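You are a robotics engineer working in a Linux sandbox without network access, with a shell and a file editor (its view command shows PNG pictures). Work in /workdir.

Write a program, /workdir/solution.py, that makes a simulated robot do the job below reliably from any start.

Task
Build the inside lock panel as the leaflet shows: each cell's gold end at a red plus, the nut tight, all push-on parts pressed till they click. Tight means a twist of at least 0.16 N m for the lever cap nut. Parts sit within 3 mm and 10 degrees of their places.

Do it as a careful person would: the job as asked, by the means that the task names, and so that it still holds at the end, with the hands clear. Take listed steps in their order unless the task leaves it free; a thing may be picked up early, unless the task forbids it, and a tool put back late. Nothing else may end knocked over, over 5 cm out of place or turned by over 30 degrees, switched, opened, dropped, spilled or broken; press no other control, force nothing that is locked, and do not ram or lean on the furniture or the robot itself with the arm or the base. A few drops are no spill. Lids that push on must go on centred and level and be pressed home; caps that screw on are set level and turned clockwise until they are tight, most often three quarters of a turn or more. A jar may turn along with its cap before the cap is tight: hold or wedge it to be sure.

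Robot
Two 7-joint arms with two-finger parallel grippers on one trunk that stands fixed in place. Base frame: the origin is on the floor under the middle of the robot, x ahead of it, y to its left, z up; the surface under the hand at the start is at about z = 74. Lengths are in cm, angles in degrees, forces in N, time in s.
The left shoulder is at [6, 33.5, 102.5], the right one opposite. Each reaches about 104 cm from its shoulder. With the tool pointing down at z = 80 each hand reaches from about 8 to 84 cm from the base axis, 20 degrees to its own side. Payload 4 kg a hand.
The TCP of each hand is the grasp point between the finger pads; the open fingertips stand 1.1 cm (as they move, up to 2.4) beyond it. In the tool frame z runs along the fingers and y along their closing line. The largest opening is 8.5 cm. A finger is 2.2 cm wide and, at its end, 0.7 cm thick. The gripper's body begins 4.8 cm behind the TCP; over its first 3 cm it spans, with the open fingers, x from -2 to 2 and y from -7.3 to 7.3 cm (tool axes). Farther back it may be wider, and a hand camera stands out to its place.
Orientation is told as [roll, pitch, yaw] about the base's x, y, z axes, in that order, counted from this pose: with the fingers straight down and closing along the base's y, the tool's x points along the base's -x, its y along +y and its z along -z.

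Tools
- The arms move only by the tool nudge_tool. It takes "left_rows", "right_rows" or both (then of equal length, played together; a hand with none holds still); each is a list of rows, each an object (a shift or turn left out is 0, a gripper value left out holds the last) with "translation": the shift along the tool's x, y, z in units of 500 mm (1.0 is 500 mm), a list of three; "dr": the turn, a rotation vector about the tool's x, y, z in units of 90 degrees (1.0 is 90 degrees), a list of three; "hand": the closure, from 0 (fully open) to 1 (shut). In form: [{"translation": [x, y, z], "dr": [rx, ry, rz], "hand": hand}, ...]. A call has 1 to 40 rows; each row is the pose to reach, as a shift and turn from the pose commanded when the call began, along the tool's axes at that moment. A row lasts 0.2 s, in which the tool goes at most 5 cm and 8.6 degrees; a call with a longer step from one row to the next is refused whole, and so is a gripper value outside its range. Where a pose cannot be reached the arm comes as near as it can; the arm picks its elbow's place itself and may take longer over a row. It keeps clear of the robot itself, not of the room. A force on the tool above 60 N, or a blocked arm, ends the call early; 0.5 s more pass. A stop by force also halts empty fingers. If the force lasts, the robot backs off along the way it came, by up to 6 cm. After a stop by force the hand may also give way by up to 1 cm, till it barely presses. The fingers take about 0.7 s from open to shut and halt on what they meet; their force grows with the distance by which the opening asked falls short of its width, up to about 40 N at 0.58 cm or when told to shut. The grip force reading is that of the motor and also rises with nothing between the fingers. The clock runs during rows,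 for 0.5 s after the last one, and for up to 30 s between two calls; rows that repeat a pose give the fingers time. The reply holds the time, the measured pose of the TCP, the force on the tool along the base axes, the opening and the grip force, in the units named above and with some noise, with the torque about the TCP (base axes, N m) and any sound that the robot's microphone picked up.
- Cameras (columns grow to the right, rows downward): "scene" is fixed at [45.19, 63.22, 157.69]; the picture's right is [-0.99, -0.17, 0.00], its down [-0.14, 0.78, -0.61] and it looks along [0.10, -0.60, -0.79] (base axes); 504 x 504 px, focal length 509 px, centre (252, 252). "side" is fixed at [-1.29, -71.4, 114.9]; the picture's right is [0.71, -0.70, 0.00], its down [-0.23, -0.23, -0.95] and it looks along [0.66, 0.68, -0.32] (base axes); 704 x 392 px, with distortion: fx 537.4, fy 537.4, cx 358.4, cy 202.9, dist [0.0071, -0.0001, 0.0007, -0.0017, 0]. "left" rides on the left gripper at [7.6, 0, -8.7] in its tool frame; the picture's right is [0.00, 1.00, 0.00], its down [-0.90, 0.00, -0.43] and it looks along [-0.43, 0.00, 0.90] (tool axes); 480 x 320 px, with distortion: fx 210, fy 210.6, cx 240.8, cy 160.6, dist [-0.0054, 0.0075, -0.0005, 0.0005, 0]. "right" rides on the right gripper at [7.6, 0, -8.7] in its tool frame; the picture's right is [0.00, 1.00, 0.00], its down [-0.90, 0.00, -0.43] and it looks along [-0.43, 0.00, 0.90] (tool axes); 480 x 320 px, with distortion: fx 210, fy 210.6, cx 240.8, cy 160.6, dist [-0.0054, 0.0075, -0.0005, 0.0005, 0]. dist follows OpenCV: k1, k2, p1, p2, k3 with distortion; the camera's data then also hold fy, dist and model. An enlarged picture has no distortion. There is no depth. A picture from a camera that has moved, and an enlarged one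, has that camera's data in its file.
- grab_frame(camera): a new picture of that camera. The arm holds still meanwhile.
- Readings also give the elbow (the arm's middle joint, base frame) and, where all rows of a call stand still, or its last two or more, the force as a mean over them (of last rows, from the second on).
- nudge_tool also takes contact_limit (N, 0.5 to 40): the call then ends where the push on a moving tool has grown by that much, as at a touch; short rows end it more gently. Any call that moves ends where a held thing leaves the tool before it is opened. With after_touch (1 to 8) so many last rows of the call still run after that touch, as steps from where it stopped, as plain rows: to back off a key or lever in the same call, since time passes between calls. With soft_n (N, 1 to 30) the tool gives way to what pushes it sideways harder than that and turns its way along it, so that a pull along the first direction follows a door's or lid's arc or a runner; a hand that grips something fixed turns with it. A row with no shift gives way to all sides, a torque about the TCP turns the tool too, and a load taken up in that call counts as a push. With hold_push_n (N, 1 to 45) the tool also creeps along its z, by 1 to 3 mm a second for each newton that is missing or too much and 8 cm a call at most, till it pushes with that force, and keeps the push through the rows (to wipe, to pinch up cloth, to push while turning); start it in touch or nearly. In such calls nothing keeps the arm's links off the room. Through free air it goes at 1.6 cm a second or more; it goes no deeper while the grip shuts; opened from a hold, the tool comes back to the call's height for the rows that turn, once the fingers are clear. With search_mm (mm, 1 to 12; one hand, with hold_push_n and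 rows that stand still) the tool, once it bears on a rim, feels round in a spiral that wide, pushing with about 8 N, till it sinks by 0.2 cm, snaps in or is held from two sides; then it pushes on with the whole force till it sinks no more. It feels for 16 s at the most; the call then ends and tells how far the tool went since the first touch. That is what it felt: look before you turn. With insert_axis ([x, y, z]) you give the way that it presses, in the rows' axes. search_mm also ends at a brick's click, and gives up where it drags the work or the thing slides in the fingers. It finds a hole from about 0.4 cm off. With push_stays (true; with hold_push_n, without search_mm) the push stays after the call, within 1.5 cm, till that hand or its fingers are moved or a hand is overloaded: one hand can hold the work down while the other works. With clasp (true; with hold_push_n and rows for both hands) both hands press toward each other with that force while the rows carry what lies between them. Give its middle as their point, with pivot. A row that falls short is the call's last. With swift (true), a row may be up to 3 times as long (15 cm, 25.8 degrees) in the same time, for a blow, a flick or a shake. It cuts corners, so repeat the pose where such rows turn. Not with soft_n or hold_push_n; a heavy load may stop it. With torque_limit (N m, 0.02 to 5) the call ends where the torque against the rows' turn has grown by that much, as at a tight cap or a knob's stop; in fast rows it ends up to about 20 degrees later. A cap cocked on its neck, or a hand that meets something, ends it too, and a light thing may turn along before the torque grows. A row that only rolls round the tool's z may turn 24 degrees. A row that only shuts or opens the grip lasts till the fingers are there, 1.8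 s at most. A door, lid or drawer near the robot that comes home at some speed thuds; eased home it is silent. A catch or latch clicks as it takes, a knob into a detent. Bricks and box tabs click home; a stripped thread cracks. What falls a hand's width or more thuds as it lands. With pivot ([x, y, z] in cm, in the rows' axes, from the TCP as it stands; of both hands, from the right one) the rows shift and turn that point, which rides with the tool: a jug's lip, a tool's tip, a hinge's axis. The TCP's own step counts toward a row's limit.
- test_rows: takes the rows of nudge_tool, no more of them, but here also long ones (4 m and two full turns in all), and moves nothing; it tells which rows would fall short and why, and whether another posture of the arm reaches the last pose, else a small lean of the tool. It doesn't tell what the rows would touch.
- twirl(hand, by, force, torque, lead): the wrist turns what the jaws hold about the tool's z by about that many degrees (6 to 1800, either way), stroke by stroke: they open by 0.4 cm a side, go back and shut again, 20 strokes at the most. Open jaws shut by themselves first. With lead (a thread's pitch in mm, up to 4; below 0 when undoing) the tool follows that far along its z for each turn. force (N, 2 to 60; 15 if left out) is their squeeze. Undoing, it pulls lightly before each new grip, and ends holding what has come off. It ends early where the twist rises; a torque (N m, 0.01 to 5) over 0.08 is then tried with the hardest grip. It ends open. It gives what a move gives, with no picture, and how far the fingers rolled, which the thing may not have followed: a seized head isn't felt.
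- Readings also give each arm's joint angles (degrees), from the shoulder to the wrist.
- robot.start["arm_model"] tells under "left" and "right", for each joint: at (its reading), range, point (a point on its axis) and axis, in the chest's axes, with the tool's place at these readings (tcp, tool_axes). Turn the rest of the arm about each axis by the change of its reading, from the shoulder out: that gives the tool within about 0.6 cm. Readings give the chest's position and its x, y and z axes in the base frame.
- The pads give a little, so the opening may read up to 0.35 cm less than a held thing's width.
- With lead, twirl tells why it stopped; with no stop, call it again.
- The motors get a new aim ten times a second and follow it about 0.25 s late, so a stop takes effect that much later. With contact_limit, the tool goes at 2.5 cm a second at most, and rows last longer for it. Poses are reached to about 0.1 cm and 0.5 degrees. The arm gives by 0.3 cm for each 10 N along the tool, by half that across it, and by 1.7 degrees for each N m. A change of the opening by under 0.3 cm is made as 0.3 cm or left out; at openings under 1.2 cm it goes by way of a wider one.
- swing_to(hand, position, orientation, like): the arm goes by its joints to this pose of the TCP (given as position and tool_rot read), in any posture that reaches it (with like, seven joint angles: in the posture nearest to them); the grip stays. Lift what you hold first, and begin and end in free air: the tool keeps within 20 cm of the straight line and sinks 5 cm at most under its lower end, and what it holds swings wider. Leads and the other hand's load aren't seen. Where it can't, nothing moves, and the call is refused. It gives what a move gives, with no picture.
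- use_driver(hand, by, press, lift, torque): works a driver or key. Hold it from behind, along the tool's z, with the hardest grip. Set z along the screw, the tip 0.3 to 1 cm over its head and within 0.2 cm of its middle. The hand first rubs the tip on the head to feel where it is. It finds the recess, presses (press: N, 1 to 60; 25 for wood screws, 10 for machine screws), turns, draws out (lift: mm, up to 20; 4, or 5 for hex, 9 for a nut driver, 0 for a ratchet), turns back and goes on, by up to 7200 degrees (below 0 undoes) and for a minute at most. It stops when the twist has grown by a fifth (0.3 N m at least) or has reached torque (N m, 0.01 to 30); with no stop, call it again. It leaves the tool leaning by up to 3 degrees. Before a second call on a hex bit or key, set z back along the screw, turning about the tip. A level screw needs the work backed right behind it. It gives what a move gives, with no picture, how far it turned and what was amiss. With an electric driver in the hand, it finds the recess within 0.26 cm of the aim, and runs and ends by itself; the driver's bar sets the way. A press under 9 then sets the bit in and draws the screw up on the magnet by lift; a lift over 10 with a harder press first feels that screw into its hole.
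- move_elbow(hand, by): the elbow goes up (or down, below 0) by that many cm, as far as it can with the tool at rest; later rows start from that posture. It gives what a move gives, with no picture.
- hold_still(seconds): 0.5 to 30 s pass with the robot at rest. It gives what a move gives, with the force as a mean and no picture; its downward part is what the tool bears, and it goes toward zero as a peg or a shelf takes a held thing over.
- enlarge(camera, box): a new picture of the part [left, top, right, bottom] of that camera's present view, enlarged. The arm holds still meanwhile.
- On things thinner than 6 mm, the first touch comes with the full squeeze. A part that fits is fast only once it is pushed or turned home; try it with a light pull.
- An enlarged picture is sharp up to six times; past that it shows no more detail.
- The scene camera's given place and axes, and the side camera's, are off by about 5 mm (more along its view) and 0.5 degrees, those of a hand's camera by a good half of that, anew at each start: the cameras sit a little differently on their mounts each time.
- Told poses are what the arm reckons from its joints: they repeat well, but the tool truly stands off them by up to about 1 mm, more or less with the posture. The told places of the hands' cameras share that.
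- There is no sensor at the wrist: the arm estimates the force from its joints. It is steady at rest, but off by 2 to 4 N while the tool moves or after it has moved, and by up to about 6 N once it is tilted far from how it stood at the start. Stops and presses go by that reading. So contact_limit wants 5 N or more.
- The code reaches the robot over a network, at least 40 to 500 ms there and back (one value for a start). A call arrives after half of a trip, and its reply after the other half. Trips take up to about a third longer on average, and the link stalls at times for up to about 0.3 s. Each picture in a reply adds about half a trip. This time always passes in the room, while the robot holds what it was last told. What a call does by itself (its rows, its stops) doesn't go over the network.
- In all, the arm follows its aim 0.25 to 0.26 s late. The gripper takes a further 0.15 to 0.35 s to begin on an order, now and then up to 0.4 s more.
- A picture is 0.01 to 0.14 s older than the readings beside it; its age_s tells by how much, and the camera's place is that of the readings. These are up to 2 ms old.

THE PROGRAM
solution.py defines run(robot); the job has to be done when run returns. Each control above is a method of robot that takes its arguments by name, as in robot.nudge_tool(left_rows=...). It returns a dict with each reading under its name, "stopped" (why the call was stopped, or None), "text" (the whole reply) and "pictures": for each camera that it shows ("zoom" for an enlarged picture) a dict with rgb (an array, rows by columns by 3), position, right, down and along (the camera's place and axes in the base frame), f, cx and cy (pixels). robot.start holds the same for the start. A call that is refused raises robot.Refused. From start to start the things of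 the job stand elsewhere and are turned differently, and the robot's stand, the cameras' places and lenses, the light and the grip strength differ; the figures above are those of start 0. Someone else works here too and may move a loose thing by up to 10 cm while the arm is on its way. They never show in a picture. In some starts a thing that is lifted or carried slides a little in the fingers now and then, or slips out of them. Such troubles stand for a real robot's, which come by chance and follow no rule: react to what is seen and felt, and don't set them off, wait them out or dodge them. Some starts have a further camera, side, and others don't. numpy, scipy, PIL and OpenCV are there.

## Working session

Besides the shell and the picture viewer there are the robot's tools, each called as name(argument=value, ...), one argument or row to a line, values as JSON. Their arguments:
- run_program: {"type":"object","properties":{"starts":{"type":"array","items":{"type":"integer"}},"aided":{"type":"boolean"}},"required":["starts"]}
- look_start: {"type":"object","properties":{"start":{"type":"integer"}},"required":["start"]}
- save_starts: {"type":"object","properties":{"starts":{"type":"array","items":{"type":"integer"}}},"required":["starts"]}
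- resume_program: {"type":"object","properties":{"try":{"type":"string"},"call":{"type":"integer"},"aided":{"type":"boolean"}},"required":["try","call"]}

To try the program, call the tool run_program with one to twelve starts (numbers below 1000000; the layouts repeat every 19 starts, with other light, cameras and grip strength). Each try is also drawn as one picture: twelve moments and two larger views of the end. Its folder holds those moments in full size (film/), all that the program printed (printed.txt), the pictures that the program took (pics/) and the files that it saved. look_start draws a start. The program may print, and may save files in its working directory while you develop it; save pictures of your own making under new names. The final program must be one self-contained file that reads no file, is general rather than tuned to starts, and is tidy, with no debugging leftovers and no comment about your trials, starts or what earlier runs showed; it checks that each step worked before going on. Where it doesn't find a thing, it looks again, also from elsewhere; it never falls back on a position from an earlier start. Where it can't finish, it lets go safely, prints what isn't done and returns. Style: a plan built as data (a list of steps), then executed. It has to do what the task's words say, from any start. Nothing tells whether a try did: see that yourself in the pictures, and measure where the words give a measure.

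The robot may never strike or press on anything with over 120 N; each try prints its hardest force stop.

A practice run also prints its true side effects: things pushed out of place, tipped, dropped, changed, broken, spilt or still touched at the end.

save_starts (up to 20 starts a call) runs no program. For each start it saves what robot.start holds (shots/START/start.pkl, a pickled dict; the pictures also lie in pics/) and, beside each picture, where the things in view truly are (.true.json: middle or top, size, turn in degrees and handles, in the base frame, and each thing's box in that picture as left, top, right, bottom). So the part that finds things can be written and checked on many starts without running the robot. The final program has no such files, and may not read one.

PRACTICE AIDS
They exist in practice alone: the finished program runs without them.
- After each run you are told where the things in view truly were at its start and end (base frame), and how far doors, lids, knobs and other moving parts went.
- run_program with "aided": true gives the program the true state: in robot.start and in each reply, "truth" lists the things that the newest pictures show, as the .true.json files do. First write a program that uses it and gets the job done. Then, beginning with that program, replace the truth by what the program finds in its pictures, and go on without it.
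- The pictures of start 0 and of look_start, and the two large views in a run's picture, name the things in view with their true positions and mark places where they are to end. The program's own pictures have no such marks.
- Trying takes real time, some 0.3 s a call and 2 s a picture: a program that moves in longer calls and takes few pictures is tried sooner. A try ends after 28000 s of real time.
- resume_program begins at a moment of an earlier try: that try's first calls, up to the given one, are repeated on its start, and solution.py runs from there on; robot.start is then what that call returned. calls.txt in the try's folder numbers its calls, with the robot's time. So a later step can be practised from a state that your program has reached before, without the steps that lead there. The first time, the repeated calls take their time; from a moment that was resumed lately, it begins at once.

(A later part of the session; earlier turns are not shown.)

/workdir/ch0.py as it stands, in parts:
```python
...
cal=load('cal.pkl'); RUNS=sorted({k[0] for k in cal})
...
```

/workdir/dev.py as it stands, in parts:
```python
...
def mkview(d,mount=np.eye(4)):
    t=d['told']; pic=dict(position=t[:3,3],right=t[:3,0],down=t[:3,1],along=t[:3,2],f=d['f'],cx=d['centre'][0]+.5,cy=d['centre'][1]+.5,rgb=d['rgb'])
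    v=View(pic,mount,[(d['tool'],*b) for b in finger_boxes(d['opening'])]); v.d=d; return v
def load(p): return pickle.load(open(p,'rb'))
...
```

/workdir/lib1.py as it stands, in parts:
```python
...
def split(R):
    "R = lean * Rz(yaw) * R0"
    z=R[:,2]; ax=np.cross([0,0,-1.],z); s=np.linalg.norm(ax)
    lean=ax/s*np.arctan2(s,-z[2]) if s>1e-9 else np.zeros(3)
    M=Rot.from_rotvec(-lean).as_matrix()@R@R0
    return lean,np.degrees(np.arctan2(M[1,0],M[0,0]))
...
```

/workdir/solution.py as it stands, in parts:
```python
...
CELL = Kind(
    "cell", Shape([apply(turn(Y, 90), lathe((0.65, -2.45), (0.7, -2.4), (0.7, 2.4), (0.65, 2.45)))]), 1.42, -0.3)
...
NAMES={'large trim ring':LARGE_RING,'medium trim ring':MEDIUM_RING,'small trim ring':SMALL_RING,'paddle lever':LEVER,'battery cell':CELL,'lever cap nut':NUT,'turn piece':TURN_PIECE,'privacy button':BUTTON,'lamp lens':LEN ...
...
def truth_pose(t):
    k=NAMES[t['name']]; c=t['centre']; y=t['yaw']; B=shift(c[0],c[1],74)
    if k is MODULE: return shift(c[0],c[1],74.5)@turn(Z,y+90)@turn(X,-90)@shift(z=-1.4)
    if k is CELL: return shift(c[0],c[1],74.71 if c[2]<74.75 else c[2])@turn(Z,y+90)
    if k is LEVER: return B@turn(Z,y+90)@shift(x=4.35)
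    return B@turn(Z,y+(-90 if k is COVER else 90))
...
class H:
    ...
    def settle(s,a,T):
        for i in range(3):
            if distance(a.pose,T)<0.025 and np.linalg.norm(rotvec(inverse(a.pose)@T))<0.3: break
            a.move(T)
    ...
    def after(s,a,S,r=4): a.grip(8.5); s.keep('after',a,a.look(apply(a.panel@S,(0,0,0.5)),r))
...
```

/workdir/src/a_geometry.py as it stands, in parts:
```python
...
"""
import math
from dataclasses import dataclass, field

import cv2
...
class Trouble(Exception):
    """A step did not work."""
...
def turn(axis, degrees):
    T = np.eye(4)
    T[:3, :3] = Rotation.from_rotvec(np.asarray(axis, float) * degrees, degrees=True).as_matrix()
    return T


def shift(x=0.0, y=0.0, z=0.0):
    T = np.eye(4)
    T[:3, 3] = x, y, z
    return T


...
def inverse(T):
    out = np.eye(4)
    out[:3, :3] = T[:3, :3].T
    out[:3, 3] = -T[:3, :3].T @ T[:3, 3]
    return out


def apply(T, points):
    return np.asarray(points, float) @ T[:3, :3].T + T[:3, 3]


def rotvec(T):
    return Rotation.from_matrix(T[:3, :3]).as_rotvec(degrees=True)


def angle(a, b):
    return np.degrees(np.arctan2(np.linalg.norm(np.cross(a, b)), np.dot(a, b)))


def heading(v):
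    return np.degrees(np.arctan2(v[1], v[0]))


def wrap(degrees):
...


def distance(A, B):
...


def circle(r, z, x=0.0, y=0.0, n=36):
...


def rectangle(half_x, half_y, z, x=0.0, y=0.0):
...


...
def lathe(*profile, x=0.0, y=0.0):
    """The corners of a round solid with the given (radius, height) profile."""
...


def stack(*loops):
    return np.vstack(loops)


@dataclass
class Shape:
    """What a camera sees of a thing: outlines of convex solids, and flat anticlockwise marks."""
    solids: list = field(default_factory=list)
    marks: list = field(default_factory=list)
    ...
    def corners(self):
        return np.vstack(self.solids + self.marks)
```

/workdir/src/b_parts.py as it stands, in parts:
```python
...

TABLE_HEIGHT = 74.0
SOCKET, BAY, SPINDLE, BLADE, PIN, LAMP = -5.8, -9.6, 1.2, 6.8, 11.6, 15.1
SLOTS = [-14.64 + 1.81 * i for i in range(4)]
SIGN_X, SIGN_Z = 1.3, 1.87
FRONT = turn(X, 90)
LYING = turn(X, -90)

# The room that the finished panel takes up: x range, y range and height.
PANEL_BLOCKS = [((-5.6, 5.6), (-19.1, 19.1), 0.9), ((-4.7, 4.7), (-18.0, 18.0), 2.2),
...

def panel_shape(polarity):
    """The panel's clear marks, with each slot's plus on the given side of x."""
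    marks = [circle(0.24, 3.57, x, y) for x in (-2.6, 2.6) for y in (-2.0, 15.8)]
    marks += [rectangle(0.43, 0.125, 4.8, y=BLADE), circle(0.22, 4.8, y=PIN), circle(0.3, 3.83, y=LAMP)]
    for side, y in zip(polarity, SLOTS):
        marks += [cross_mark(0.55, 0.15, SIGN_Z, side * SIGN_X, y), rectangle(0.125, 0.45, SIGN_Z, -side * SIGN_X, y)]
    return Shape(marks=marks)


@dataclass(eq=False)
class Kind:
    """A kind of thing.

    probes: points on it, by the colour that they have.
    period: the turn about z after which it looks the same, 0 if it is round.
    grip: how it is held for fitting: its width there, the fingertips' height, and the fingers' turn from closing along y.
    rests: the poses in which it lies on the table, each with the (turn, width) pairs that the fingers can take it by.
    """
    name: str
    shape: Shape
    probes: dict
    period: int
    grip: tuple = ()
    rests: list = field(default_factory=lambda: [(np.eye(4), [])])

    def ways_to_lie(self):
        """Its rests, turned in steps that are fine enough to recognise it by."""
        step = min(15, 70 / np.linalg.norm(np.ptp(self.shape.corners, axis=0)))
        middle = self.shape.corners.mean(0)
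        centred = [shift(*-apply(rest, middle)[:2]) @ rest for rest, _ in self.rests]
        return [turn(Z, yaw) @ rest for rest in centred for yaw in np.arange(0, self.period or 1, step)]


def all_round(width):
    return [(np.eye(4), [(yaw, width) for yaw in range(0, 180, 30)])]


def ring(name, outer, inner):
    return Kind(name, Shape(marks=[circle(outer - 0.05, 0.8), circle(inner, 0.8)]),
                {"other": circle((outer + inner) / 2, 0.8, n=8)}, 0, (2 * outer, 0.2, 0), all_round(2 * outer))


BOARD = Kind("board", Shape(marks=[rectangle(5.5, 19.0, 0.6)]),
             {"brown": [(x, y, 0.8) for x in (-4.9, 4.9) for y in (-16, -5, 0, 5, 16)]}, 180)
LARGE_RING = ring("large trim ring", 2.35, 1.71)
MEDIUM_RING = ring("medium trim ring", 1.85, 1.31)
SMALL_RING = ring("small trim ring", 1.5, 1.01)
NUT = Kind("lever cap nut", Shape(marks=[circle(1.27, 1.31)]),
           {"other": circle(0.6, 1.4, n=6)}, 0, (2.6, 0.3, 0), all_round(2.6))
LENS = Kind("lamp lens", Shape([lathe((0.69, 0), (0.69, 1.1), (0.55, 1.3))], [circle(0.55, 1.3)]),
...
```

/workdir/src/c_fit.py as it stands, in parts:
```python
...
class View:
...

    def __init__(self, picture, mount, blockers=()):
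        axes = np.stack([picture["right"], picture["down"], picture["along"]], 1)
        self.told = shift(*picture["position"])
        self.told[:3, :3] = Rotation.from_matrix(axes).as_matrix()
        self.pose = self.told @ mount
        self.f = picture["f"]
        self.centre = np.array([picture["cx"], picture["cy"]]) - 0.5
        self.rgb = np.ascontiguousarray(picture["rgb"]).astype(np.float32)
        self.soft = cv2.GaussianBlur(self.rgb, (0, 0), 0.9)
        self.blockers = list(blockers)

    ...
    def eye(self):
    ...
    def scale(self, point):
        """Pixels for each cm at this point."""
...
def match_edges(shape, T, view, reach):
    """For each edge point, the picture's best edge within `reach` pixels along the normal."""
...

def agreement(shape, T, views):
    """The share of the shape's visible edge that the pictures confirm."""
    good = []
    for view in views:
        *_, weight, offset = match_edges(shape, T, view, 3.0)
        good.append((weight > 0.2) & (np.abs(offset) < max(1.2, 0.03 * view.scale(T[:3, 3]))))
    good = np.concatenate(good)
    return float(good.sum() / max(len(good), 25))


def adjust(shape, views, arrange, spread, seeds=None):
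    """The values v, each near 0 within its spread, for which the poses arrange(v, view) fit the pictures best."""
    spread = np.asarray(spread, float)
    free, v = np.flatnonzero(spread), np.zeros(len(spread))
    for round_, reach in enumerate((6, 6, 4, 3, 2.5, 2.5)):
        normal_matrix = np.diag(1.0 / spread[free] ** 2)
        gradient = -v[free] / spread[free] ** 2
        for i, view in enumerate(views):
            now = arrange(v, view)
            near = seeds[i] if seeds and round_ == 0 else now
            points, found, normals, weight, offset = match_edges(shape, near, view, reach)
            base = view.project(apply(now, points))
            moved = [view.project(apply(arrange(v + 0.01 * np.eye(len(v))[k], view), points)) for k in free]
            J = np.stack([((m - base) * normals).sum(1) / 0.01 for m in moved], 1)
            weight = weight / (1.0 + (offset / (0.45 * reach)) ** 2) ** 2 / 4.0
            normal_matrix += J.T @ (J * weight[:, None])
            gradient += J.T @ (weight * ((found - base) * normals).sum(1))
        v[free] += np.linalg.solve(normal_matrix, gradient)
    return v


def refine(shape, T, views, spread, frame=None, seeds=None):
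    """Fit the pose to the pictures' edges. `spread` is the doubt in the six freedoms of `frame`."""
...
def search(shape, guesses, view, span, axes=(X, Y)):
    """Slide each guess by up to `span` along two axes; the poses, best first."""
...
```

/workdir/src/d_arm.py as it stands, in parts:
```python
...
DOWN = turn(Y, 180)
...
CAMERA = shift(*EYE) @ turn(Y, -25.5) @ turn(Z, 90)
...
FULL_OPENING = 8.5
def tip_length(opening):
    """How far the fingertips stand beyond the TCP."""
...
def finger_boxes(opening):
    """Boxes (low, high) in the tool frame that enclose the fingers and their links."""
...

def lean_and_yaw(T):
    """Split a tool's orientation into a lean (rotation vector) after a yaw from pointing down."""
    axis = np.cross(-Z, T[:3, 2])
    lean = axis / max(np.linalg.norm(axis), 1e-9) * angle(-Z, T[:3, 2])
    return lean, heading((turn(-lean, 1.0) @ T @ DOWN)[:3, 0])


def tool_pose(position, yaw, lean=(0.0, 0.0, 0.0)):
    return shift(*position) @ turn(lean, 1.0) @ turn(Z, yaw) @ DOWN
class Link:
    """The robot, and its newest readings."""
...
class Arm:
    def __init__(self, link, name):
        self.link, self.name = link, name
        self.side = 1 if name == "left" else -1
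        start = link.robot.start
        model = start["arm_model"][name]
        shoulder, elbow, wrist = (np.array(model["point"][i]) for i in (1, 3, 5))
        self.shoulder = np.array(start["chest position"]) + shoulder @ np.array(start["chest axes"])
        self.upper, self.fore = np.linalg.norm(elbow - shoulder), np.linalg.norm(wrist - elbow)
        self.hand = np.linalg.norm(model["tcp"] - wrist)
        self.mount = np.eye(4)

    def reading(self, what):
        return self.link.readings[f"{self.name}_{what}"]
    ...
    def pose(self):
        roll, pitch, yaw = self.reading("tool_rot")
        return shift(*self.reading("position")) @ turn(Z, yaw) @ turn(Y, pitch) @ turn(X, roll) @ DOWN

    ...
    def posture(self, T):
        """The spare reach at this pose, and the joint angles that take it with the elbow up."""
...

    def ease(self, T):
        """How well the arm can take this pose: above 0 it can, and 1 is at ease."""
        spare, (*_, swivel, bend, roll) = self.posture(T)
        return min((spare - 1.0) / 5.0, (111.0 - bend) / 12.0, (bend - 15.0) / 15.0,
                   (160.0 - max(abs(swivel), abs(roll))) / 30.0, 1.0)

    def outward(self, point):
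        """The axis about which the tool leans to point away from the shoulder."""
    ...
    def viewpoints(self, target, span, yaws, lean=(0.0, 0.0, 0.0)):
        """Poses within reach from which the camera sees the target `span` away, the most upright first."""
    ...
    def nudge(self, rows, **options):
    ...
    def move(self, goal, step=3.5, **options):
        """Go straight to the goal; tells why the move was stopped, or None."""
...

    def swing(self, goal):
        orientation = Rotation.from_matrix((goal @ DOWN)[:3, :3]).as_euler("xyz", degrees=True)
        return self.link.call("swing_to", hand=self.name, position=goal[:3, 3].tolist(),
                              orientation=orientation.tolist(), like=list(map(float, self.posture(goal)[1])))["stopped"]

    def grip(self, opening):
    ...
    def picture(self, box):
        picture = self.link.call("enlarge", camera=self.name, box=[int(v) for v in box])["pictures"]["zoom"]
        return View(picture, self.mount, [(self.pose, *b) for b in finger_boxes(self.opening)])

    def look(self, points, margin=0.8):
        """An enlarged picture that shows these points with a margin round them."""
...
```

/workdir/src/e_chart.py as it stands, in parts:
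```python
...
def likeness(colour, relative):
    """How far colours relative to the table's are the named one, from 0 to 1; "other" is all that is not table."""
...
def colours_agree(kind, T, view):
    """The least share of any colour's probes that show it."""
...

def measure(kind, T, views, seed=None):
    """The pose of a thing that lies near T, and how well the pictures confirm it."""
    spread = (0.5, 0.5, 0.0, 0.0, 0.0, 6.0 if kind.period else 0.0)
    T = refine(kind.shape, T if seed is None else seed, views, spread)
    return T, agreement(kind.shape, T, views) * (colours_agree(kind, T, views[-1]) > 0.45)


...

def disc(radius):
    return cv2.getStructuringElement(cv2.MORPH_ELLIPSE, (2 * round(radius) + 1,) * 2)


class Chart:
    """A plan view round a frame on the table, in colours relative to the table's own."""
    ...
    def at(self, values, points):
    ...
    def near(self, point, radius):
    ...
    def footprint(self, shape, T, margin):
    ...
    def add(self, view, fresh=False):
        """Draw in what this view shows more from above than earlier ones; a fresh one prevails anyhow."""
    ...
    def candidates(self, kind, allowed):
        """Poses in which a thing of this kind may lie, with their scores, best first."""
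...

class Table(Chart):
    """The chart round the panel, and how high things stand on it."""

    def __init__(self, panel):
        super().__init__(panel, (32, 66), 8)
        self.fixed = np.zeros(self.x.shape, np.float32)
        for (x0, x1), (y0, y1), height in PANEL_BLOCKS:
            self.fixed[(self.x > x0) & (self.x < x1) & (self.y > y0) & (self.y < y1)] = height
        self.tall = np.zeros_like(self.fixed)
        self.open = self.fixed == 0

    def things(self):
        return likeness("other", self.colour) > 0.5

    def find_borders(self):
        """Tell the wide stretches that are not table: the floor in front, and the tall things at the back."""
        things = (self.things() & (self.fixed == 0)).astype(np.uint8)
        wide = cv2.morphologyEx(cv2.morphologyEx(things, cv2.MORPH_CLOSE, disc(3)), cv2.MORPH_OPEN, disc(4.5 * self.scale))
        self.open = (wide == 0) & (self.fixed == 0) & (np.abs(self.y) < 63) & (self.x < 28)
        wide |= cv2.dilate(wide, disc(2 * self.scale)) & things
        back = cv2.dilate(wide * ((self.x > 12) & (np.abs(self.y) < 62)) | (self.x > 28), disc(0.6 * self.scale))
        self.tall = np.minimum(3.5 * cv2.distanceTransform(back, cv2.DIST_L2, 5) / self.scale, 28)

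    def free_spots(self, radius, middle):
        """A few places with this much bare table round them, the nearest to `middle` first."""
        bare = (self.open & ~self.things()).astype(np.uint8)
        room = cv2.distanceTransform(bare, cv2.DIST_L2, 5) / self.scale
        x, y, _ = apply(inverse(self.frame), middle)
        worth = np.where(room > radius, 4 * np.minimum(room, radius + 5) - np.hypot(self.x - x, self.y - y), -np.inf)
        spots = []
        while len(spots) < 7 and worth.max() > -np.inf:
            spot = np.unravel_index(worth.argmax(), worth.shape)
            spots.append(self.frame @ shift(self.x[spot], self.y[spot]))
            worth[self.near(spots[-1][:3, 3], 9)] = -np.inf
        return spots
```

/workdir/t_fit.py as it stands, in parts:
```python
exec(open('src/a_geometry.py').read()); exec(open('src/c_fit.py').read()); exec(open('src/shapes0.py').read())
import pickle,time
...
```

View /workdir/view/m.png

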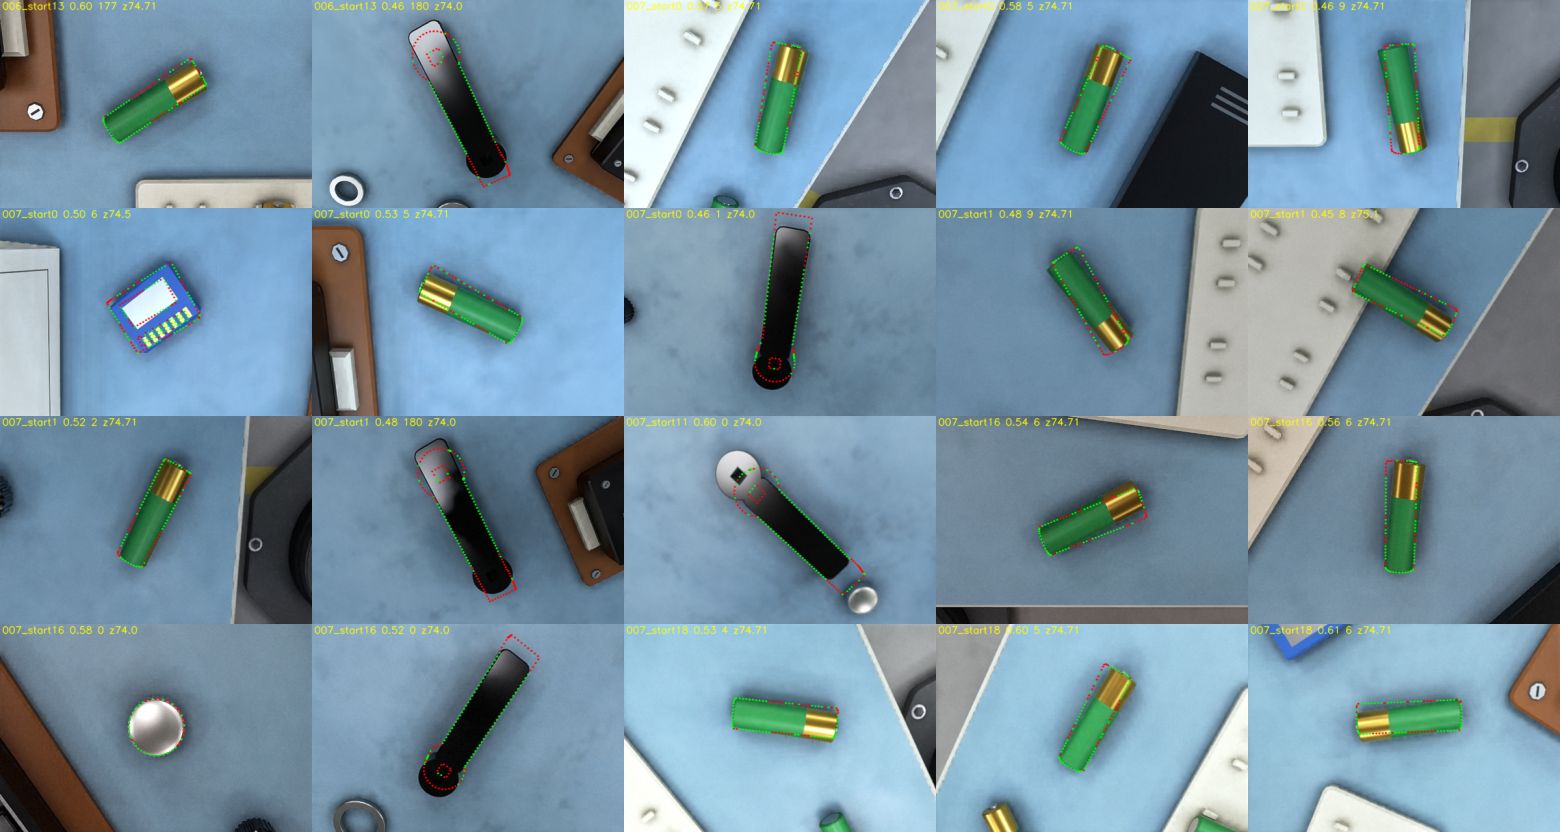

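```bash
cd /workdir; python - <<'E'
p='src/a_geometry.py'; s=open(p).read()
s=s.replace('''        return np.vstack(self.solids + self.marks)

''','''        return np.vstack(self.solids + self.marks)

    @property
    def middle(self):
        return (self.corners.min(0) + self.corners.max(0)) / 2

    @property
    def size(self):
        return np.ptp(self.corners, axis=0).max()
''')
s=s.replace('''def apply(T, points):''','''def about(point, T):
    """The motion T, with its turn made about the point."""
    return shift(*point) @ T @ shift(*-point)


def apply(T, points):''')
open(p,'w').write(s.rstrip()+'\n')
p='src/b_parts.py'; s=open(p).read()
s=s.replace('''        step = min(15, 70 / np.linalg.norm(np.ptp(self.shape.corners, axis=0)))
        middle = self.shape.corners.mean(0)
        centred = [shift(*-apply(rest, middle)[:2]) @ rest for rest, _ in self.rests]
        return [turn(Z, yaw) @ rest for rest in centred for yaw in np.arange(0, self.period or 1, step)]
''','''        centred = [shift(*-apply(rest, self.shape.middle)[:2]) @ rest for rest, _ in self.rests]
        yaws = np.arange(0, self.period or 1, min(15, 60 / self.shape.size))
        return [turn(Z, yaw) @ rest for rest in centred for yaw in yaws]
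''')
open(p,'w').write(s)
p='src/e_chart.py'; s=open(p).read()
a=s.index('def measure('); b=s.index('def disc(')
s=s[:a]+'''def measure(kind, T, view, span=0.8):
    """The pose of a thing that lies near T, and how well the picture confirms it."""
    middle = apply(T, kind.shape.middle)
    yaws = np.arange(-4, 5) * 10 / kind.shape.size if kind.period else [0]
    T = search(kind.shape, [about(middle, turn(Z, yaw)) @ T for yaw in yaws], view, span)[0]
    T = refine(kind.shape, T, [view], (0.3, 0.3, 0, 0, 0, 4 if kind.period else 0))
    return T, agreement(kind.shape, T, [view]) * (colours_agree(kind, T, view) > 0.45)


def recognise(kind, view, spot):
    """The best pose for a thing of this kind near a spot on the table, and how well the picture confirms it."""
    guesses = search(kind.shape, [shift(*spot) @ T for T in kind.ways_to_lie()], view, 2.0)
    return max((measure(kind, T, view) for T in guesses[:6]), key=lambda result: result[1])


'''+s[b:]
open(p,'w').write(s)
E
./py rec0.py all
```

```text
198.31580686569214
large trim ring true [0.98 0.99 1.   1.  ] err [0.18 0.  ] false [(np.float64(0.0), 'turn piece'), (np.float64(0.29), 'paddle lever')]
medium trim ring true [0.98 1.   1.   1.  ] err [0.18 0.  ] false [(np.float64(0.34), 'paddle lever'), (np.float64(0.39), 'large trim ring')]
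small trim ring true [0.88 0.99 0.99 1.  ] err [0.19 0.  ] false [(np.float64(0.52), 'lever cap nut'), (np.float64(0.55), 'medium trim ring')]
paddle lever true [0.73 0.77 0.78 0.81] err [0.17 0.73] false [(0.41, 'large trim ring'), (0.46, 'privacy button')]
cell true [0.74 0.82 0.85 0.86] err [  0.3  179.91] false [(np.float64(0.0), 'small trim ring'), (0.9, 'turn piece')]
lever cap nut true [0.58 0.71 0.72 0.73] err [0.22 0.  ] false [(0.51, 'turn piece'), (0.62, 'privacy button')]
turn piece true [0.81 0.83 0.86 0.88] err [0.21 1.43] false [(np.float64(0.45), 'medium trim ring'), (0.57, 'lever cap nut')]
privacy button true [0.72 0.73 0.74 0.76] err [0.21 0.  ] false [(np.float64(0.0), 'small trim ring'), (np.float64(0.0), 'turn piece')]
lamp lens true [0.85 0.92 0.92 0.97] err [0.17 0.  ] false [(np.float64(0.0), 'small trim ring'), (np.float64(0.0), 'turn piece')]
radio module true [0.88 0.88 0.88 0.89] err [0.22 0.58] false [(np.float64(0.0), 'small trim ring'), (np.float64(0.0), 'turn piece')]
cell bay cover true [0.97 0.97 0.98 0.99] err [0.25 0.69] false [(np.float64(0.22), 'paddle lever'), (np.float64(0.3), 'turn piece')]
3
```

View /workdir/view/m.png

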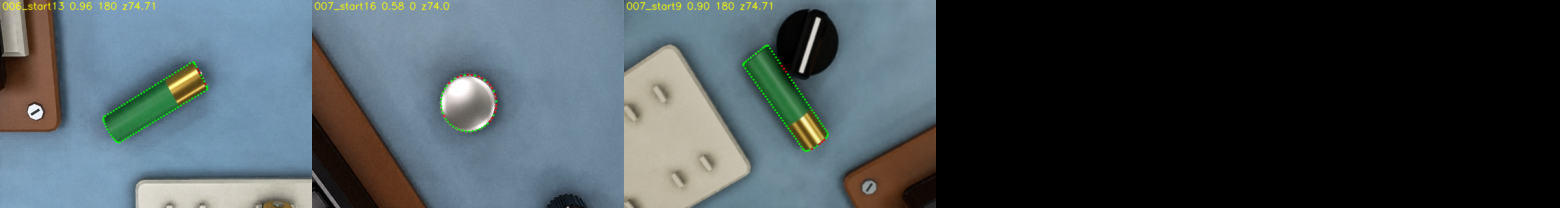

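```bash
cd /workdir; cat > /tmp/c.py <<'E'
from ch0 import *
flat=[]
for run in RUNS:
    d=load(f'runs/{run}/data.pkl'); V=d['views']
    for i,v in enumerate(V):
        if v['tag']!='part2': continue
        pan,M=cal[run,v['arm']]; a,b=mkview(V[i-1],M),mkview(v,M); t=v['thing']
        T,ag=recognise(CELL,a,np.r_[t['centre'][:2],pan[2,3]])
        def fr(T,vs,seeds=None):
            for k in range(2): T=refine(CELL.shape,T,vs,(.5,.5,.6,0,8,4),T,seeds if k==0 else None)
            return T
        A=fr(T,[a]); Tb,agb=measure(CELL,A,b); B=fr(Tb,[b]); C=fr(A,[a,b],[A,Tb])
        f=lambda T:(round(T[2,3]-pan[2,3]-(t['centre'][2]-74),2),round(float(np.degrees(np.arcsin(abs(T[2,0]))))-(abs(90-t['tilt']) if t['tilt']>45 else t['tilt']),1))
        r=np.r_[f(A),f(B),f(C),agreement(CELL.shape,C,[a,b]),agb]
        if t['centre'][2]>74.75: print(run,t['centre'][2],t['tilt'],r)
        else: flat.append(r)
flat=np.array(flat); print(flat.mean(0),flat.std(0),flat.min(0),flat.max(0),sep='\n')
E
./py /tmp/c.py
```

```text
006_start13 75.3 0 [-0.21  2.5  -0.03  0.8  -0.03  0.9   0.91  0.81]
007_start1 75.1 9 [-0.19 -1.6  -0.36 -3.5  -0.05 -0.3   0.96  0.99]
007_start16 75.0 8 [-0.2  -3.9  -0.19  1.9   0.05  0.1   0.95  0.89]
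007_start18 75.3 0 [-0.16  1.7  -0.05  0.5  -0.03  0.2   0.96  0.82]
007_start2 75.3 2 [-0.18  0.   -0.08 -0.9  -0.14 -0.2   0.94  0.95]
007_start4 75.3 2 [-0.07 -1.7   0.05 -0.8  -0.04  0.6   0.9   0.87]
007_start4 75.0 9 [-0.18 -3.6  -0.16  0.7   0.03 -0.2   0.96  0.91]
007_start6 75.3 0 [-0.21  1.8  -0.05  0.8  -0.08  1.6   0.92  0.98]
007_start6 75.3 0 [-0.23  1.6  -0.12  1.5  -0.07  0.8   0.86  0.84]
007_start8 75.0 9 [-0.2  -5.1  -0.29  0.4  -0.05 -0.8   0.96  0.87]
[-0.14 -2.65 -0.19 -1.33 -0.07 -2.62  0.94  0.96]
[ 0.06 12.93  0.08 13.03  0.09 13.14  0.05  0.04]
[ -0.25 -54.3   -0.43 -51.9   -0.26 -54.6    0.75   0.82]
[ 0.01  3.5  -0.04  4.2   0.14  3.9   1.    1.  ]
```

```bash
cd /workdir; python - <<'E'
p='src/a_geometry.py'; s=open(p).read()
s=s.replace('import math\nfrom dataclasses import dataclass, field\n','import itertools\nimport math\nfrom dataclasses import dataclass, field\n')
s=s.replace('''def stack(*loops):
    return np.vstack(loops)
''','''def stack(*loops):
    return np.vstack(loops)


def lattice(low, high, step):
    """Points that fill a box."""
    return np.array(list(itertools.product(*(np.linspace(a, b, math.ceil((b - a) / step) + 1) for a, b in zip(low, high)))))
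''')
s=s.replace('''    @property
    def middle(self):
        return (self.corners.min(0) + self.corners.max(0)) / 2
''','''    @property
    def box(self):
        return self.corners.min(0), self.corners.max(0)

    @property
    def middle(self):
        return np.mean(self.box, axis=0)
''')
open(p,'w').write(s)

p='src/b_parts.py'; s=open(p).read()
a=s.index('@dataclass(eq=False)')
s=s[:a]+'''@dataclass(eq=False)
class Kind:
    """A kind of thing.

    probes: points on it, by the colour that they have.
    period: the turn about z after which it looks the same, 0 if it is round.
    grip: how it is held for fitting: its width there, the fingertips' height, and the fingers' turn from closing along y.
    rests: the poses in which it lies on the table, each with the (turn, width) pairs that the fingers can take it by.
    sure: the share of its edges that a picture must confirm.
    """
    name: str
    shape: Shape
    probes: dict
    period: int
    grip: tuple = ()
    rests: list = field(default_factory=lambda: [(np.eye(4), [])])
    sure: float = 0.58

    def ways_to_lie(self, step=None):
        """Its rests with its middle over the origin, in turns fine enough to recognise it by."""
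        centred = [shift(*-apply(rest, self.shape.middle)[:2]) @ rest for rest, _ in self.rests]
        yaws = np.arange(0, self.period or 1, step or min(15, 60 / self.shape.size))
        return [turn(Z, yaw) @ rest for rest in centred for yaw in yaws]

    def twins(self, T):
        """The poses that can't be told from T."""
        return [T @ turn(Z, yaw) for yaw in range(0, 360, self.period or 20)]


def upright(*sides):
    return [(np.eye(4), list(sides))]


def ring(name, outer, inner):
    return Kind(name, Shape(marks=[circle(outer - 0.05, 0.8), circle(inner, 0.8)]),
                {"other": circle((outer + inner) / 2, 0.8, n=8)}, 0, (2 * outer, 0.2, 90), upright((0, 2 * outer)), 0.72)


BOARD = Kind("board", Shape(marks=[rectangle(5.5, 19.0, 0.6)]),
             {"brown": [(x, y, 0.8) for x in (-4.9, 4.9) for y in (-16, -5, 0, 5, 16)]}, 180)
LARGE_RING = ring("large trim ring", 2.35, 1.71)
MEDIUM_RING = ring("medium trim ring", 1.85, 1.31)
SMALL_RING = ring("small trim ring", 1.5, 1.01)
NUT = Kind("lever cap nut", Shape(marks=[circle(1.27, 1.31)]),
           {"other": circle(0.6, 1.4, n=6)}, 0, (2.6, 0.3, 90), upright((0, 2.6)), 0.45)
LENS = Kind("lamp lens", Shape([lathe((0.69, 0), (0.69, 1.1), (0.55, 1.3))], [circle(0.55, 1.3)]),
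            {"orange": circle(0.3, 1.0, n=4)}, 0, (1.4, 0.3, 90), upright((0, 1.4)))
BUTTON = Kind("privacy button", Shape([lathe((1.11, 0), (1.11, 1.49), (0.95, 1.6))], [circle(0.51, 1.61)]),
              {"red": circle(0.2, 1.6, n=4)}, 0, (2.3, 0.4, 90), upright((0, 2.3)), 0.5)
TURN_PIECE = Kind(
    "turn piece",
    Shape([lathe((1.37, 0), (1.37, 0.62)), stack(rectangle(1.33, 0.38, 0.7), rectangle(1.33, 0.38, 2.03))],
          [rectangle(1.12, 0.1, 2.11)]),
    {"other": rectangle(0.3, 0.8, 0.7)}, 180, (0.85, 0.95, 0), upright((0, 2.8), (45, 2.8), (90, 2.8), (135, 2.8)), 0.66)
LEVER = Kind(
    "paddle lever",
    Shape([lathe((1.58, 0), (1.58, 2.32)),
           stack(rectangle(4.62, 1.17, 1.53, x=-5.62), rectangle(4.62, 1.17, 2.29, x=-5.62)),
           stack(rectangle(0.5, 1.17, 0.08, x=-9.73), rectangle(0.5, 1.17, 1.6, x=-9.73))],
          [rectangle(0.43, 0.43, 2.4)]),
    {"other": [(x, 0, 2.3) for x in (1, -1.5, -3.5, -5.5, -7.5, -9.5)]}, 360, (3.2, 0.5, 0), upright((0, 3.2)))
COVER = Kind(
    "cell bay cover",
    Shape([stack(rectangle(2.89, 6.39, 0), rectangle(2.89, 6.39, 1.19))],
          [rectangle(1.31, 0.09, 1.3, y=side * y) for side in (1, -1) for y in (4.71, 5.11, 5.51)]),
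    {"dark": stack(rectangle(2.2, 5.6, 1.3), rectangle(2.2, 2.0, 1.3))}, 180, (5.8, 0.45, 90), upright((90, 5.8)))
MODULE = Kind(
    "radio module",
    Shape([stack(rectangle(1.7, 0.5, 0.02), rectangle(1.7, 0.5, 2.79))],
          [apply(FRONT, rectangle(1.2, 0.61, 0.5, y=1.8))]
          + [apply(FRONT, rectangle(0.1, 0.25, 0.5, x=0.4 * k, y=0.45)) for k in range(-3, 4)]),
    {"blue": [(x, -0.2, z) for x in (-1.45, 1.45) for z in (1.0, 2.5)]}, 360, (1.0, 1.6, 0),
    [(shift(z=0.5) @ LYING @ shift(z=-1.4), [(90, 3.4), (0, 2.8)]), (np.eye(4), [(0, 1.0), (90, 3.4)])])
CELL = Kind(
    "cell", Shape([apply(turn(Y, 90), lathe((0.65, -2.45), (0.7, -2.4), (0.7, 2.4), (0.65, 2.45)))]),
    {"green": [(x, 0, 0.5) for x in (-1.9, -1.0, 0.2)], "gold": rectangle(0.3, 0.35, 0.5, x=1.75)}, 360,
    (1.42, -0.3, 0), [(shift(z=0.71), [(0, 1.42), (90, 5.0)])])
'''
open(p,'w').write(s)

p='src/c_fit.py'; s=open(p).read()
s=s.replace('def __init__(self, picture, mount, blockers=()):','def __init__(self, picture, mount, blockers=(), offset=0.0):').replace('self.told = shift(*picture["position"])','self.told = shift(*np.add(picture["position"], offset))')
a=s.index('def agreement('); b=s.index('def adjust(')
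s=s[:a]+'''def confirmed(shape, T, views):
    """For each visible edge point of the shape, whether its picture has an edge there."""
    good = []
    for view in views:
        *_, weight, offset = match_edges(shape, T, view, 3.0)
        good.append((weight > 0.2) & (np.abs(offset) < max(1.2, 0.03 * view.scale(T[:3, 3]))))
    return np.concatenate(good)


def agreement(shape, T, views):
    good = confirmed(shape, T, views)
    return float(good.sum() / max(len(good), 25))


'''+s[b:]
open(p,'w').write(s)

p='src/d_arm.py'; s=open(p).read()
s=s.replace('''def lean_and_yaw(T):
    """Split a tool's orientation into a lean (rotation vector) after a yaw from pointing down."""
    axis = np.cross(-Z, T[:3, 2])
    lean = axis / max(np.linalg.norm(axis), 1e-9) * angle(-Z, T[:3, 2])
    return lean, heading((turn(-lean, 1.0) @ T @ DOWN)[:3, 0])


''','''def hand_points(opening):
    """Points in the tool frame that fill the fingers, the camera and the wrist."""
    boxes = finger_boxes(opening) + [((2, -3, -14), (10.5, 3, -6.7)), ((-4.5, -4.5, -27), (4.5, 4.5, -9))]
    return np.vstack([lattice(low, high, min(np.subtract(high, low).min(), 4.5) / 1.5) for low, high in boxes])


''')
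s=s.replace('''        self.mount = np.eye(4)

''','''        self.rest = tool_pose((32, self.side * 52, 104), self.side * 110)
        self.mount, self.offset = np.eye(4), np.zeros(3)
        self.load = None

''')
s=s.replace('''        return shift(*self.reading("position")) @ turn(Z, yaw)''','''        return shift(*self.offset + self.reading("position")) @ turn(Z, yaw)''')
s=s.replace('''    def ease(self, T):''','''    def arc(self, start, goal):
        """Poses on the way that the joints take from one pose to another."""
        for base, lift, _, elbow, swivel, bend, roll in np.linspace(self.posture(start)[1], self.posture(goal)[1], 25):
            yield (shift(*self.shoulder) @ turn(Z, -self.side * base) @ turn(Y, lift) @ shift(z=self.upper)
                   @ turn(Y, elbow) @ shift(z=self.fore) @ turn(Z, self.side * swivel) @ turn(Y, bend)
                   @ turn(Z, 180 + self.side * roll) @ shift(z=self.hand))

    def ease(self, T):''')
s=s.replace('''                   (160.0 - max(abs(swivel), abs(roll))) / 30.0, 1.0)
''','''                   (160.0 - max(abs(swivel), abs(roll))) / 30.0, (30.0 + self.side * T[1, 3]) / 12.0, 1.0)

    def raised(self, T, height):
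        """The pose lifted to at least this height, and drawn in where that is out of reach."""
        T = shift(z=max(0.0, height - T[2, 3])) @ T
        while self.posture(T)[0] < 0.8 and np.linalg.norm((T[:3, 3] - self.shoulder)[:2]) > 50:
            T = shift(*0.3 * np.cross(self.outward(T[:3, 3]), Z)) @ T
        return T
''')
s=s.replace('''    def swing(self, goal):''','''    def settle(self, goal):
        """Take up what is left of the way to the goal."""
        for _ in range(3):
            if distance(self.pose, goal) < 0.03 and np.linalg.norm(rotvec(inverse(self.pose) @ goal)) < 0.3:
                return
            if self.move(goal):
                raise Trouble("the hand was stopped on its way")

    def push(self, force, **options):
        return self.nudge([{}] * 6, hold_push_n=force, **options)

    def swing(self, goal):''')
s=s.replace('position=goal[:3, 3].tolist(),','position=(goal[:3, 3] - self.offset).tolist(),')
s=s.replace('for b in finger_boxes(self.opening)])','for b in finger_boxes(self.opening)], self.offset)')
open(p,'w').write(s)

p='src/e_chart.py'; s=open(p).read()
s=s.replace('''def disc(radius):''','''def triangulate(kind, T, views):
    """From two views, the pose of a thing that may lie on or against another, and how well they confirm it."""
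    middle = apply(T, kind.shape.middle)
    options = []
    for guess in (T, about(middle, turn(Z, 180)) @ T):
        seeds = [measure(kind, guess, view)[0] for view in views]
        if colours_agree(kind, seeds[0], views[0]) > 0.45:
            spin = 4 if kind.period else 0
            level = refine(kind.shape, seeds[0], views, (0.3, 0.3, 0, 0, 0, spin), seeds=seeds)
            frame = shift(*middle) @ turn(Z, heading(guess[:3, 0]))
            free = refine(kind.shape, seeds[0], views, (0.5, 0.5, 0.6, 0, 8 * (kind is CELL), spin), frame, seeds)
            lifted = apply(free, kind.shape.middle)[2] - middle[2] > 0.17
            options.append(free if lifted and agreement(kind.shape, free, views) > kind.sure else level)
    T = max(options or [T], key=lambda P: (confirmed(kind.shape, P, views) - 0.5).sum())
    return T, min(measure(kind, T, view)[1] for view in views)


def disc(radius):''')
a=s.index('class Table(Chart)')
s=s[:a]+'''class Table(Chart):
    """The chart round the panel, and how high things stand on it."""

    def __init__(self, panel):
        super().__init__(shift(*panel[:3, 3]), (32, 66), 8)
        self.level = panel[2, 3]
        self.fixed = np.zeros(self.x.shape, np.float32)
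        for low, high in PANEL_BLOCKS:
            self.fixed[self.footprint(Shape([lattice(low, high, 50)]), panel, 0)] = high[2]
        self.open = self.fixed == 0
        self.raise_walls(0.0)

    def raise_walls(self, tall):
        self.heights = np.maximum(self.fixed, tall)
        self.headroom = cv2.dilate(np.maximum(self.heights, LOOSE_HEIGHT), disc(2 * self.scale)) + 1.5

    def things(self):
        return likeness("other", self.colour) > 0.5

    def find_borders(self):
        """Tell the wide stretches that are not table: the floor in front, and the tall things at the back."""
        things = (self.things() & (self.fixed == 0)).astype(np.uint8)
        wide = cv2.morphologyEx(cv2.morphologyEx(things, cv2.MORPH_CLOSE, disc(3)), cv2.MORPH_OPEN, disc(4.5 * self.scale))
        self.open = (wide == 0) & (self.fixed == 0) & (np.abs(self.y) < 63) & (self.x < 28)
        wide |= cv2.dilate(wide, disc(2 * self.scale)) & things
        back = cv2.dilate(wide * ((self.x > 12) & (np.abs(self.y) < 62)) | (self.x > 28), disc(0.6 * self.scale))
        self.raise_walls(np.minimum(3.0 * cv2.distanceTransform(back, cv2.DIST_L2, 5) / self.scale, 27))

    def erase(self, kind, T):
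        self.colour[self.footprint(kind.shape, T, 0.5)] = 1.0

    def clears(self, points, poses):
        """Whether these points of a hand pass well over everything in each of the poses."""
        points = np.vstack([apply(T, points) for T in poses])
        return bool(np.all(points[:, 2] - self.level > self.at(self.headroom, points)))

    def room(self, bare):
        return cv2.distanceTransform(bare.astype(np.uint8), cv2.DIST_L2, 5) / self.scale

    def free_spots(self, radius):
        """A few places near the panel with this much bare table round them."""
        room = self.room(self.open & ~self.things())
        worth = np.where(room > radius, 4 * np.minimum(room, radius + 5) - np.hypot(self.x + 8, self.y), -np.inf)
        spots = []
        while len(spots) < 7 and worth.max() > -np.inf:
            spot = np.unravel_index(worth.argmax(), worth.shape)
            spots.append(self.frame @ shift(self.x[spot], self.y[spot]))
            worth[self.near(spots[-1][:3, 3], 9)] = -np.inf
        return spots
'''
open(p,'w').write(s)
p='src/b_parts.py'; s=open(p).read()
a=s.index('# The room that the finished'); b=s.index('def panel_shape')
s=s[:a]+'''# Boxes (low, high) that enclose the finished panel on its board.
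PANEL_BLOCKS = [((-5.6, -19.1, 0), (5.6, 19.1, 0.9)), ((-4.7, -18.0, 0), (4.7, 18.0, 2.2)),
                ((-3.6, -16.9, 0), (3.6, 16.9, 4.9)), ((-1.7, -0.5, 0), (1.7, 13.0, 8.2))]
BAY_LEDGE = rectangle(2.886, 6.465, 3.17, y=BAY)


'''+s[b:]
s=s.replace('TABLE_HEIGHT = 74.0\n','TABLE_HEIGHT, LOOSE_HEIGHT = 74.0, 2.8\n')
open(p,'w').write(s)
E
cat > src/f_route.py <<'E'


# ---------------------------------------------------------------- choosing holds

@dataclass(eq=False)
class Hold:
    """A way to hold a part: the tool's pose in the part's frame, the width between the fingers, and whether it fits so."""
    tool: np.ndarray
    width: float
    fits: bool

    def __post_init__(self):
        self.tool = self.tool @ DOWN @ shift(z=-tip_length(self.width))
        self.opening = min(self.width + 1.1, FULL_OPENING)
        self.points = np.vstack([hand_points(self.opening), lattice((-1.1, 0, 0), (1.1, 0, tip_length(self.width)), 3)])


@dataclass(eq=False)
class Load:
    """A part in a hand, with its pose in the tool frame."""
    kind: Kind
    hold: Hold
    pose: np.ndarray


def holds_of(kind):
    width, tips, across = kind.grip
    holds = [Hold(shift(z=tips) @ turn(Z, across + flip), width, True) for flip in (0, 180)]
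    tilts = (0, 15, -15) + (35, -35, 55, -55) * (len(kind.rests) > 1)
    for rest, sides in kind.rests:
        for (across, width), flip, tilt in itertools.product(sides, (0, 180), tilts):
            tips = 0.2 + 1.1 * abs(math.sin(math.radians(tilt)))
            holds.append(Hold(inverse(rest) @ shift(z=tips) @ turn(Z, across + flip) @ turn(Y, tilt), width, False))
    return holds


class Route:
    """Chooses the arm and the hold for a part, and where to set it down if no hold takes it straight to its seat."""

    def __init__(self, table, arms, kind, T):
        self.table, self.kind, self.start = table, kind, T
        self.options = list(itertools.product(arms, holds_of(kind)))
        others = table.things() & table.open & ~table.footprint(kind.shape, T, 0.45)
        self.crowding = np.clip(1 - table.room(~others) / 0.8, 0, 1)

    @staticmethod
    def reach_cost(arm, T):
        tilt = angle(T[:3, 2], -Z)
        ease = min(arm.ease(T), arm.ease(shift(z=8) @ T)) if tilt < 62 else 0
        return 2 * (1 - ease) ** 2 + tilt / 50 + abs(arm.posture(T)[1][6]) / 600 if ease > 0 else np.inf

    def cost(self, arm, hold, T):
        cost = self.reach_cost(arm, T @ hold.tool)
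        if cost == np.inf:
            return cost
        points = apply(T @ hold.tool, hold.points)
        height = points[:, 2] - self.table.level
        depth = (self.table.at(self.table.heights, points) - height).max()
        if height.min() < -0.05 or depth > 1.5:
            return np.inf
        crowding = self.table.at(self.crowding, points[height < LOOSE_HEIGHT])
        return cost + 10 * max(depth, 0) + 3 * crowding.max(initial=0) + 0.02 * crowding.sum()

    def costs(self, T):
        """For each option, its least cost with the part lying at T, and the twin of T that has it."""
        twins = self.kind.twins(T)
        table = np.array([[self.cost(arm, hold, P) for P in twins] for arm, hold in self.options])
        return table.min(1), [twins[i] for i in table.argmin(1)]

    def first_leg(self, seat, failed):
        """The arm, the hold, the part's pose for that hold, and where to set it down (None for the seat)."""
        here, twins = self.costs(self.start)
        here += [1.5 * sum(arm is a and distance(T @ hold.tool @ CAMERA, P @ CAMERA) < 3 for a, P in failed)
                 for (arm, hold), T in zip(self.options, twins)]
        final = np.array([self.reach_cost(arm, seat @ hold.tool) if hold.fits else np.inf for arm, hold in self.options])
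        value, targets = final, [None] * len(final)
        if (here + final).min() > here.min() + STOP_COST:
            spots = self.table.free_spots(self.kind.shape.size / 2 + 2)
            stops = [self.costs(spot @ T) for spot in spots for T in self.kind.ways_to_lie(30)]
            there = np.array([costs for costs, _ in stops]).reshape(-1, len(final))
            for _ in range(3 * bool(stops)):
                via = there + (there + value).min(1, keepdims=True) + STOP_COST
                value = np.minimum(final, via.min(0))
                targets = [None if final[i] <= value[i] else stops[k][1][i] for i, k in enumerate(via.argmin(0))]
        best = int((here + value).argmin())
        if here[best] + value[best] == np.inf:
            raise Trouble(f"no hand can take the {self.kind.name} where it lies")
        return *self.options[best], twins[best], targets[best]
E
sed -i 's/^# -* choosing holds$/&\n\nSTOP_COST = 2.0\n/' src/f_route.py
cat > src/g_work.py <<'E'


# ---------------------------------------------------------------- moving about and finding things

class Bench:
    """The arms, and what they have seen of the table."""

    def __init__(self, robot):
        self.link = Link(robot)
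        self.arms = [Arm(self.link, "right"), Arm(self.link, "left")]
        self.panel = shift(54, 0, TABLE_HEIGHT)
        self.table = Table(self.panel)
        self.polarity = []

    def travel(self, arm, goal):
        """Go to the goal by the lowest way that clears everything, with the other arm out of the way."""
        for other in self.arms:
            if other is not arm and distance(other.pose, other.rest) > 2:
                self.cross(other, other.rest)
        self.cross(arm, goal)

    def cross(self, arm, goal):
        points = hand_points(arm.opening)
        if arm.load:
            points = np.vstack([points, apply(arm.load.pose, lattice(*arm.load.kind.shape.box, 2) * (1, 1, 1))])
        for height in self.table.level + np.arange(6, 40, 2):
            start, end = arm.raised(arm.pose, height), arm.raised(goal, height)
            if self.table.clears(points, arm.arc(start, end)):
                break
        stopped = distance(arm.pose, start) > 0.1 and arm.move(start, 2.5)
        stopped = stopped or arm.swing(end)
        stopped = stopped or distance(end, goal) > 0.1 and arm.move(goal, 2.0, contact_limit=12)
        if stopped:
            raise Trouble(f"the {arm.name} hand was stopped on its way: {stopped}")

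    def nearer_arm(self, point):
        return self.arms[bool(point[1] > self.panel[1, 3])]

    def hover(self, arm, target, span, yaws=None, lean=(0.0, 0.0, 0.0)):
        """Bring the arm's camera `span` from the target; False if no pose for that is free and within reach."""
        if yaws is None:
            now = heading((arm.pose @ DOWN)[:3, 0])
            yaws = sorted(range(0, 360, 30), key=lambda yaw: abs(wrap(yaw - now)))
        for T in arm.viewpoints(target, span, yaws, lean):
            if self.table.clears(hand_points(arm.opening), [T]):
                self.travel(arm, T)
                return True
        return False

    def read_polarity(self, panel, view):
        """On which side of each slot its red plus is."""
        chart = Chart(panel @ shift(y=np.mean(SLOTS), z=SIGN_Z - 0.7), (3, 5), 12)
        chart.add(view)
        _, _, sizes, middles = cv2.connectedComponentsWithStats((likeness("red", chart.colour) > 0.5).astype(np.uint8))
        signs = [(row, col) for (col, row), size in zip(middles[1:], sizes[1:, 4]) if size > 0.2 * chart.scale ** 2]
        return [1 if col > chart.half[0] else -1 for _, col in sorted(signs, reverse=True)]

    def find_panel(self):
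        """Find the board, and by the plus signs which end has the cell bay."""
        chart = Chart(self.panel, (32, 40), 4)
        for arm, x, y in ((self.arms[0], 0, 0), (self.arms[1], 0, 12), (self.arms[0], -8, -12)):
            if self.hover(arm, apply(self.panel, (x, y, 0)), 44, [arm.side * 90]):
                chart.add(arm.picture([30, 0, 450, 280]))
            for _, board in chart.candidates(BOARD, chart.slant < np.inf)[:1]:
                for panel in sorted(BOARD.twins(board), key=lambda T: -T[1, 1]):
                    self.table = Table(panel)
                    bay = apply(panel, (0, BAY, 3))
                    if self.hover(arm, bay, 24, [arm.side * yaw for yaw in (90, 75, 105)]):
                        self.polarity = self.read_polarity(panel, arm.look(bay, 7))
                        if len(self.polarity) == len(SLOTS):
                            self.panel = panel
                            return
        raise Trouble("the panel was not found")

    def calibrate(self, arm):
        """Look at the panel from several sides; gives its pose as this arm has it, and sets the camera's mount."""
        shape, views = panel_shape(self.polarity), []
        for y, yaw, lean in ((-9, 90, 0), (9, 90, 22), (9, 180, 0), (-9, 180, -22), (-9, 270, 0), (9, 270, 22)):
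            target = apply(self.panel, (0, y, 3))
            yaws = [arm.side * (yaw + k) for k in (0, -15, 15)]
            if self.hover(arm, target, 24, yaws, np.cross(Z, arm.outward(target)) * lean * arm.side):
                views.append(arm.look(apply(self.panel, rectangle(4, 7, 3, y=y)), 0.2))
        while len(views) >= 3:
            panel, mount = calibrate(shape, self.panel, views)
            shares = [agreement(shape, view.pose @ inverse(view.told @ mount) @ panel, [view]) for view in views]
            if min(shares) > 0.25:
                arm.mount = mount
                return panel
            views.pop(int(np.argmin(shares)))
        raise Trouble(f"the {arm.name} camera did not see the panel well enough")

    def survey(self, arm):
        """Chart this arm's half of the table."""
        for x, y in ((-11, 50), (-11, 30), (-11, 10), (11, 10), (11, 30), (11, 50)):
            if self.hover(arm, apply(self.table.frame, (x, arm.side * y, 0)), 38, [arm.side * 90]):
                self.table.add(arm.picture([100, 0, 380, 187]), fresh=True)

    def prepare(self):
        right, left = self.arms
        for arm in self.arms:
            arm.move(arm.raised(arm.pose, TABLE_HEIGHT + 30))
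        self.find_panel()
        self.panel = self.calibrate(right)
        self.table = Table(self.panel)
        self.survey(right)
        left.offset = (self.panel - self.calibrate(left))[:3, 3]
        self.survey(left)
        self.table.find_borders()

    def look_round(self, point):
        """Chart anew what lies round this point."""
        spot = np.array([point[0], point[1], self.table.level])
        for arm in sorted(self.arms, key=lambda arm: arm is not self.nearer_arm(spot)):
            if self.hover(arm, spot, 34):
                self.table.add(arm.look(spot, 16), fresh=True)
                return

    def examine(self, kind, spot):
        """The pose of a part of this kind at the spot, from two close views, or None."""
        arm = self.nearer_arm(spot)
        if not self.hover(arm, spot, 24):
            return None
        margin = kind.shape.size / 2 + 3.5
        first = arm.look(spot, margin)
        self.table.add(first, fresh=True)
        T, share = recognise(kind, first, spot)
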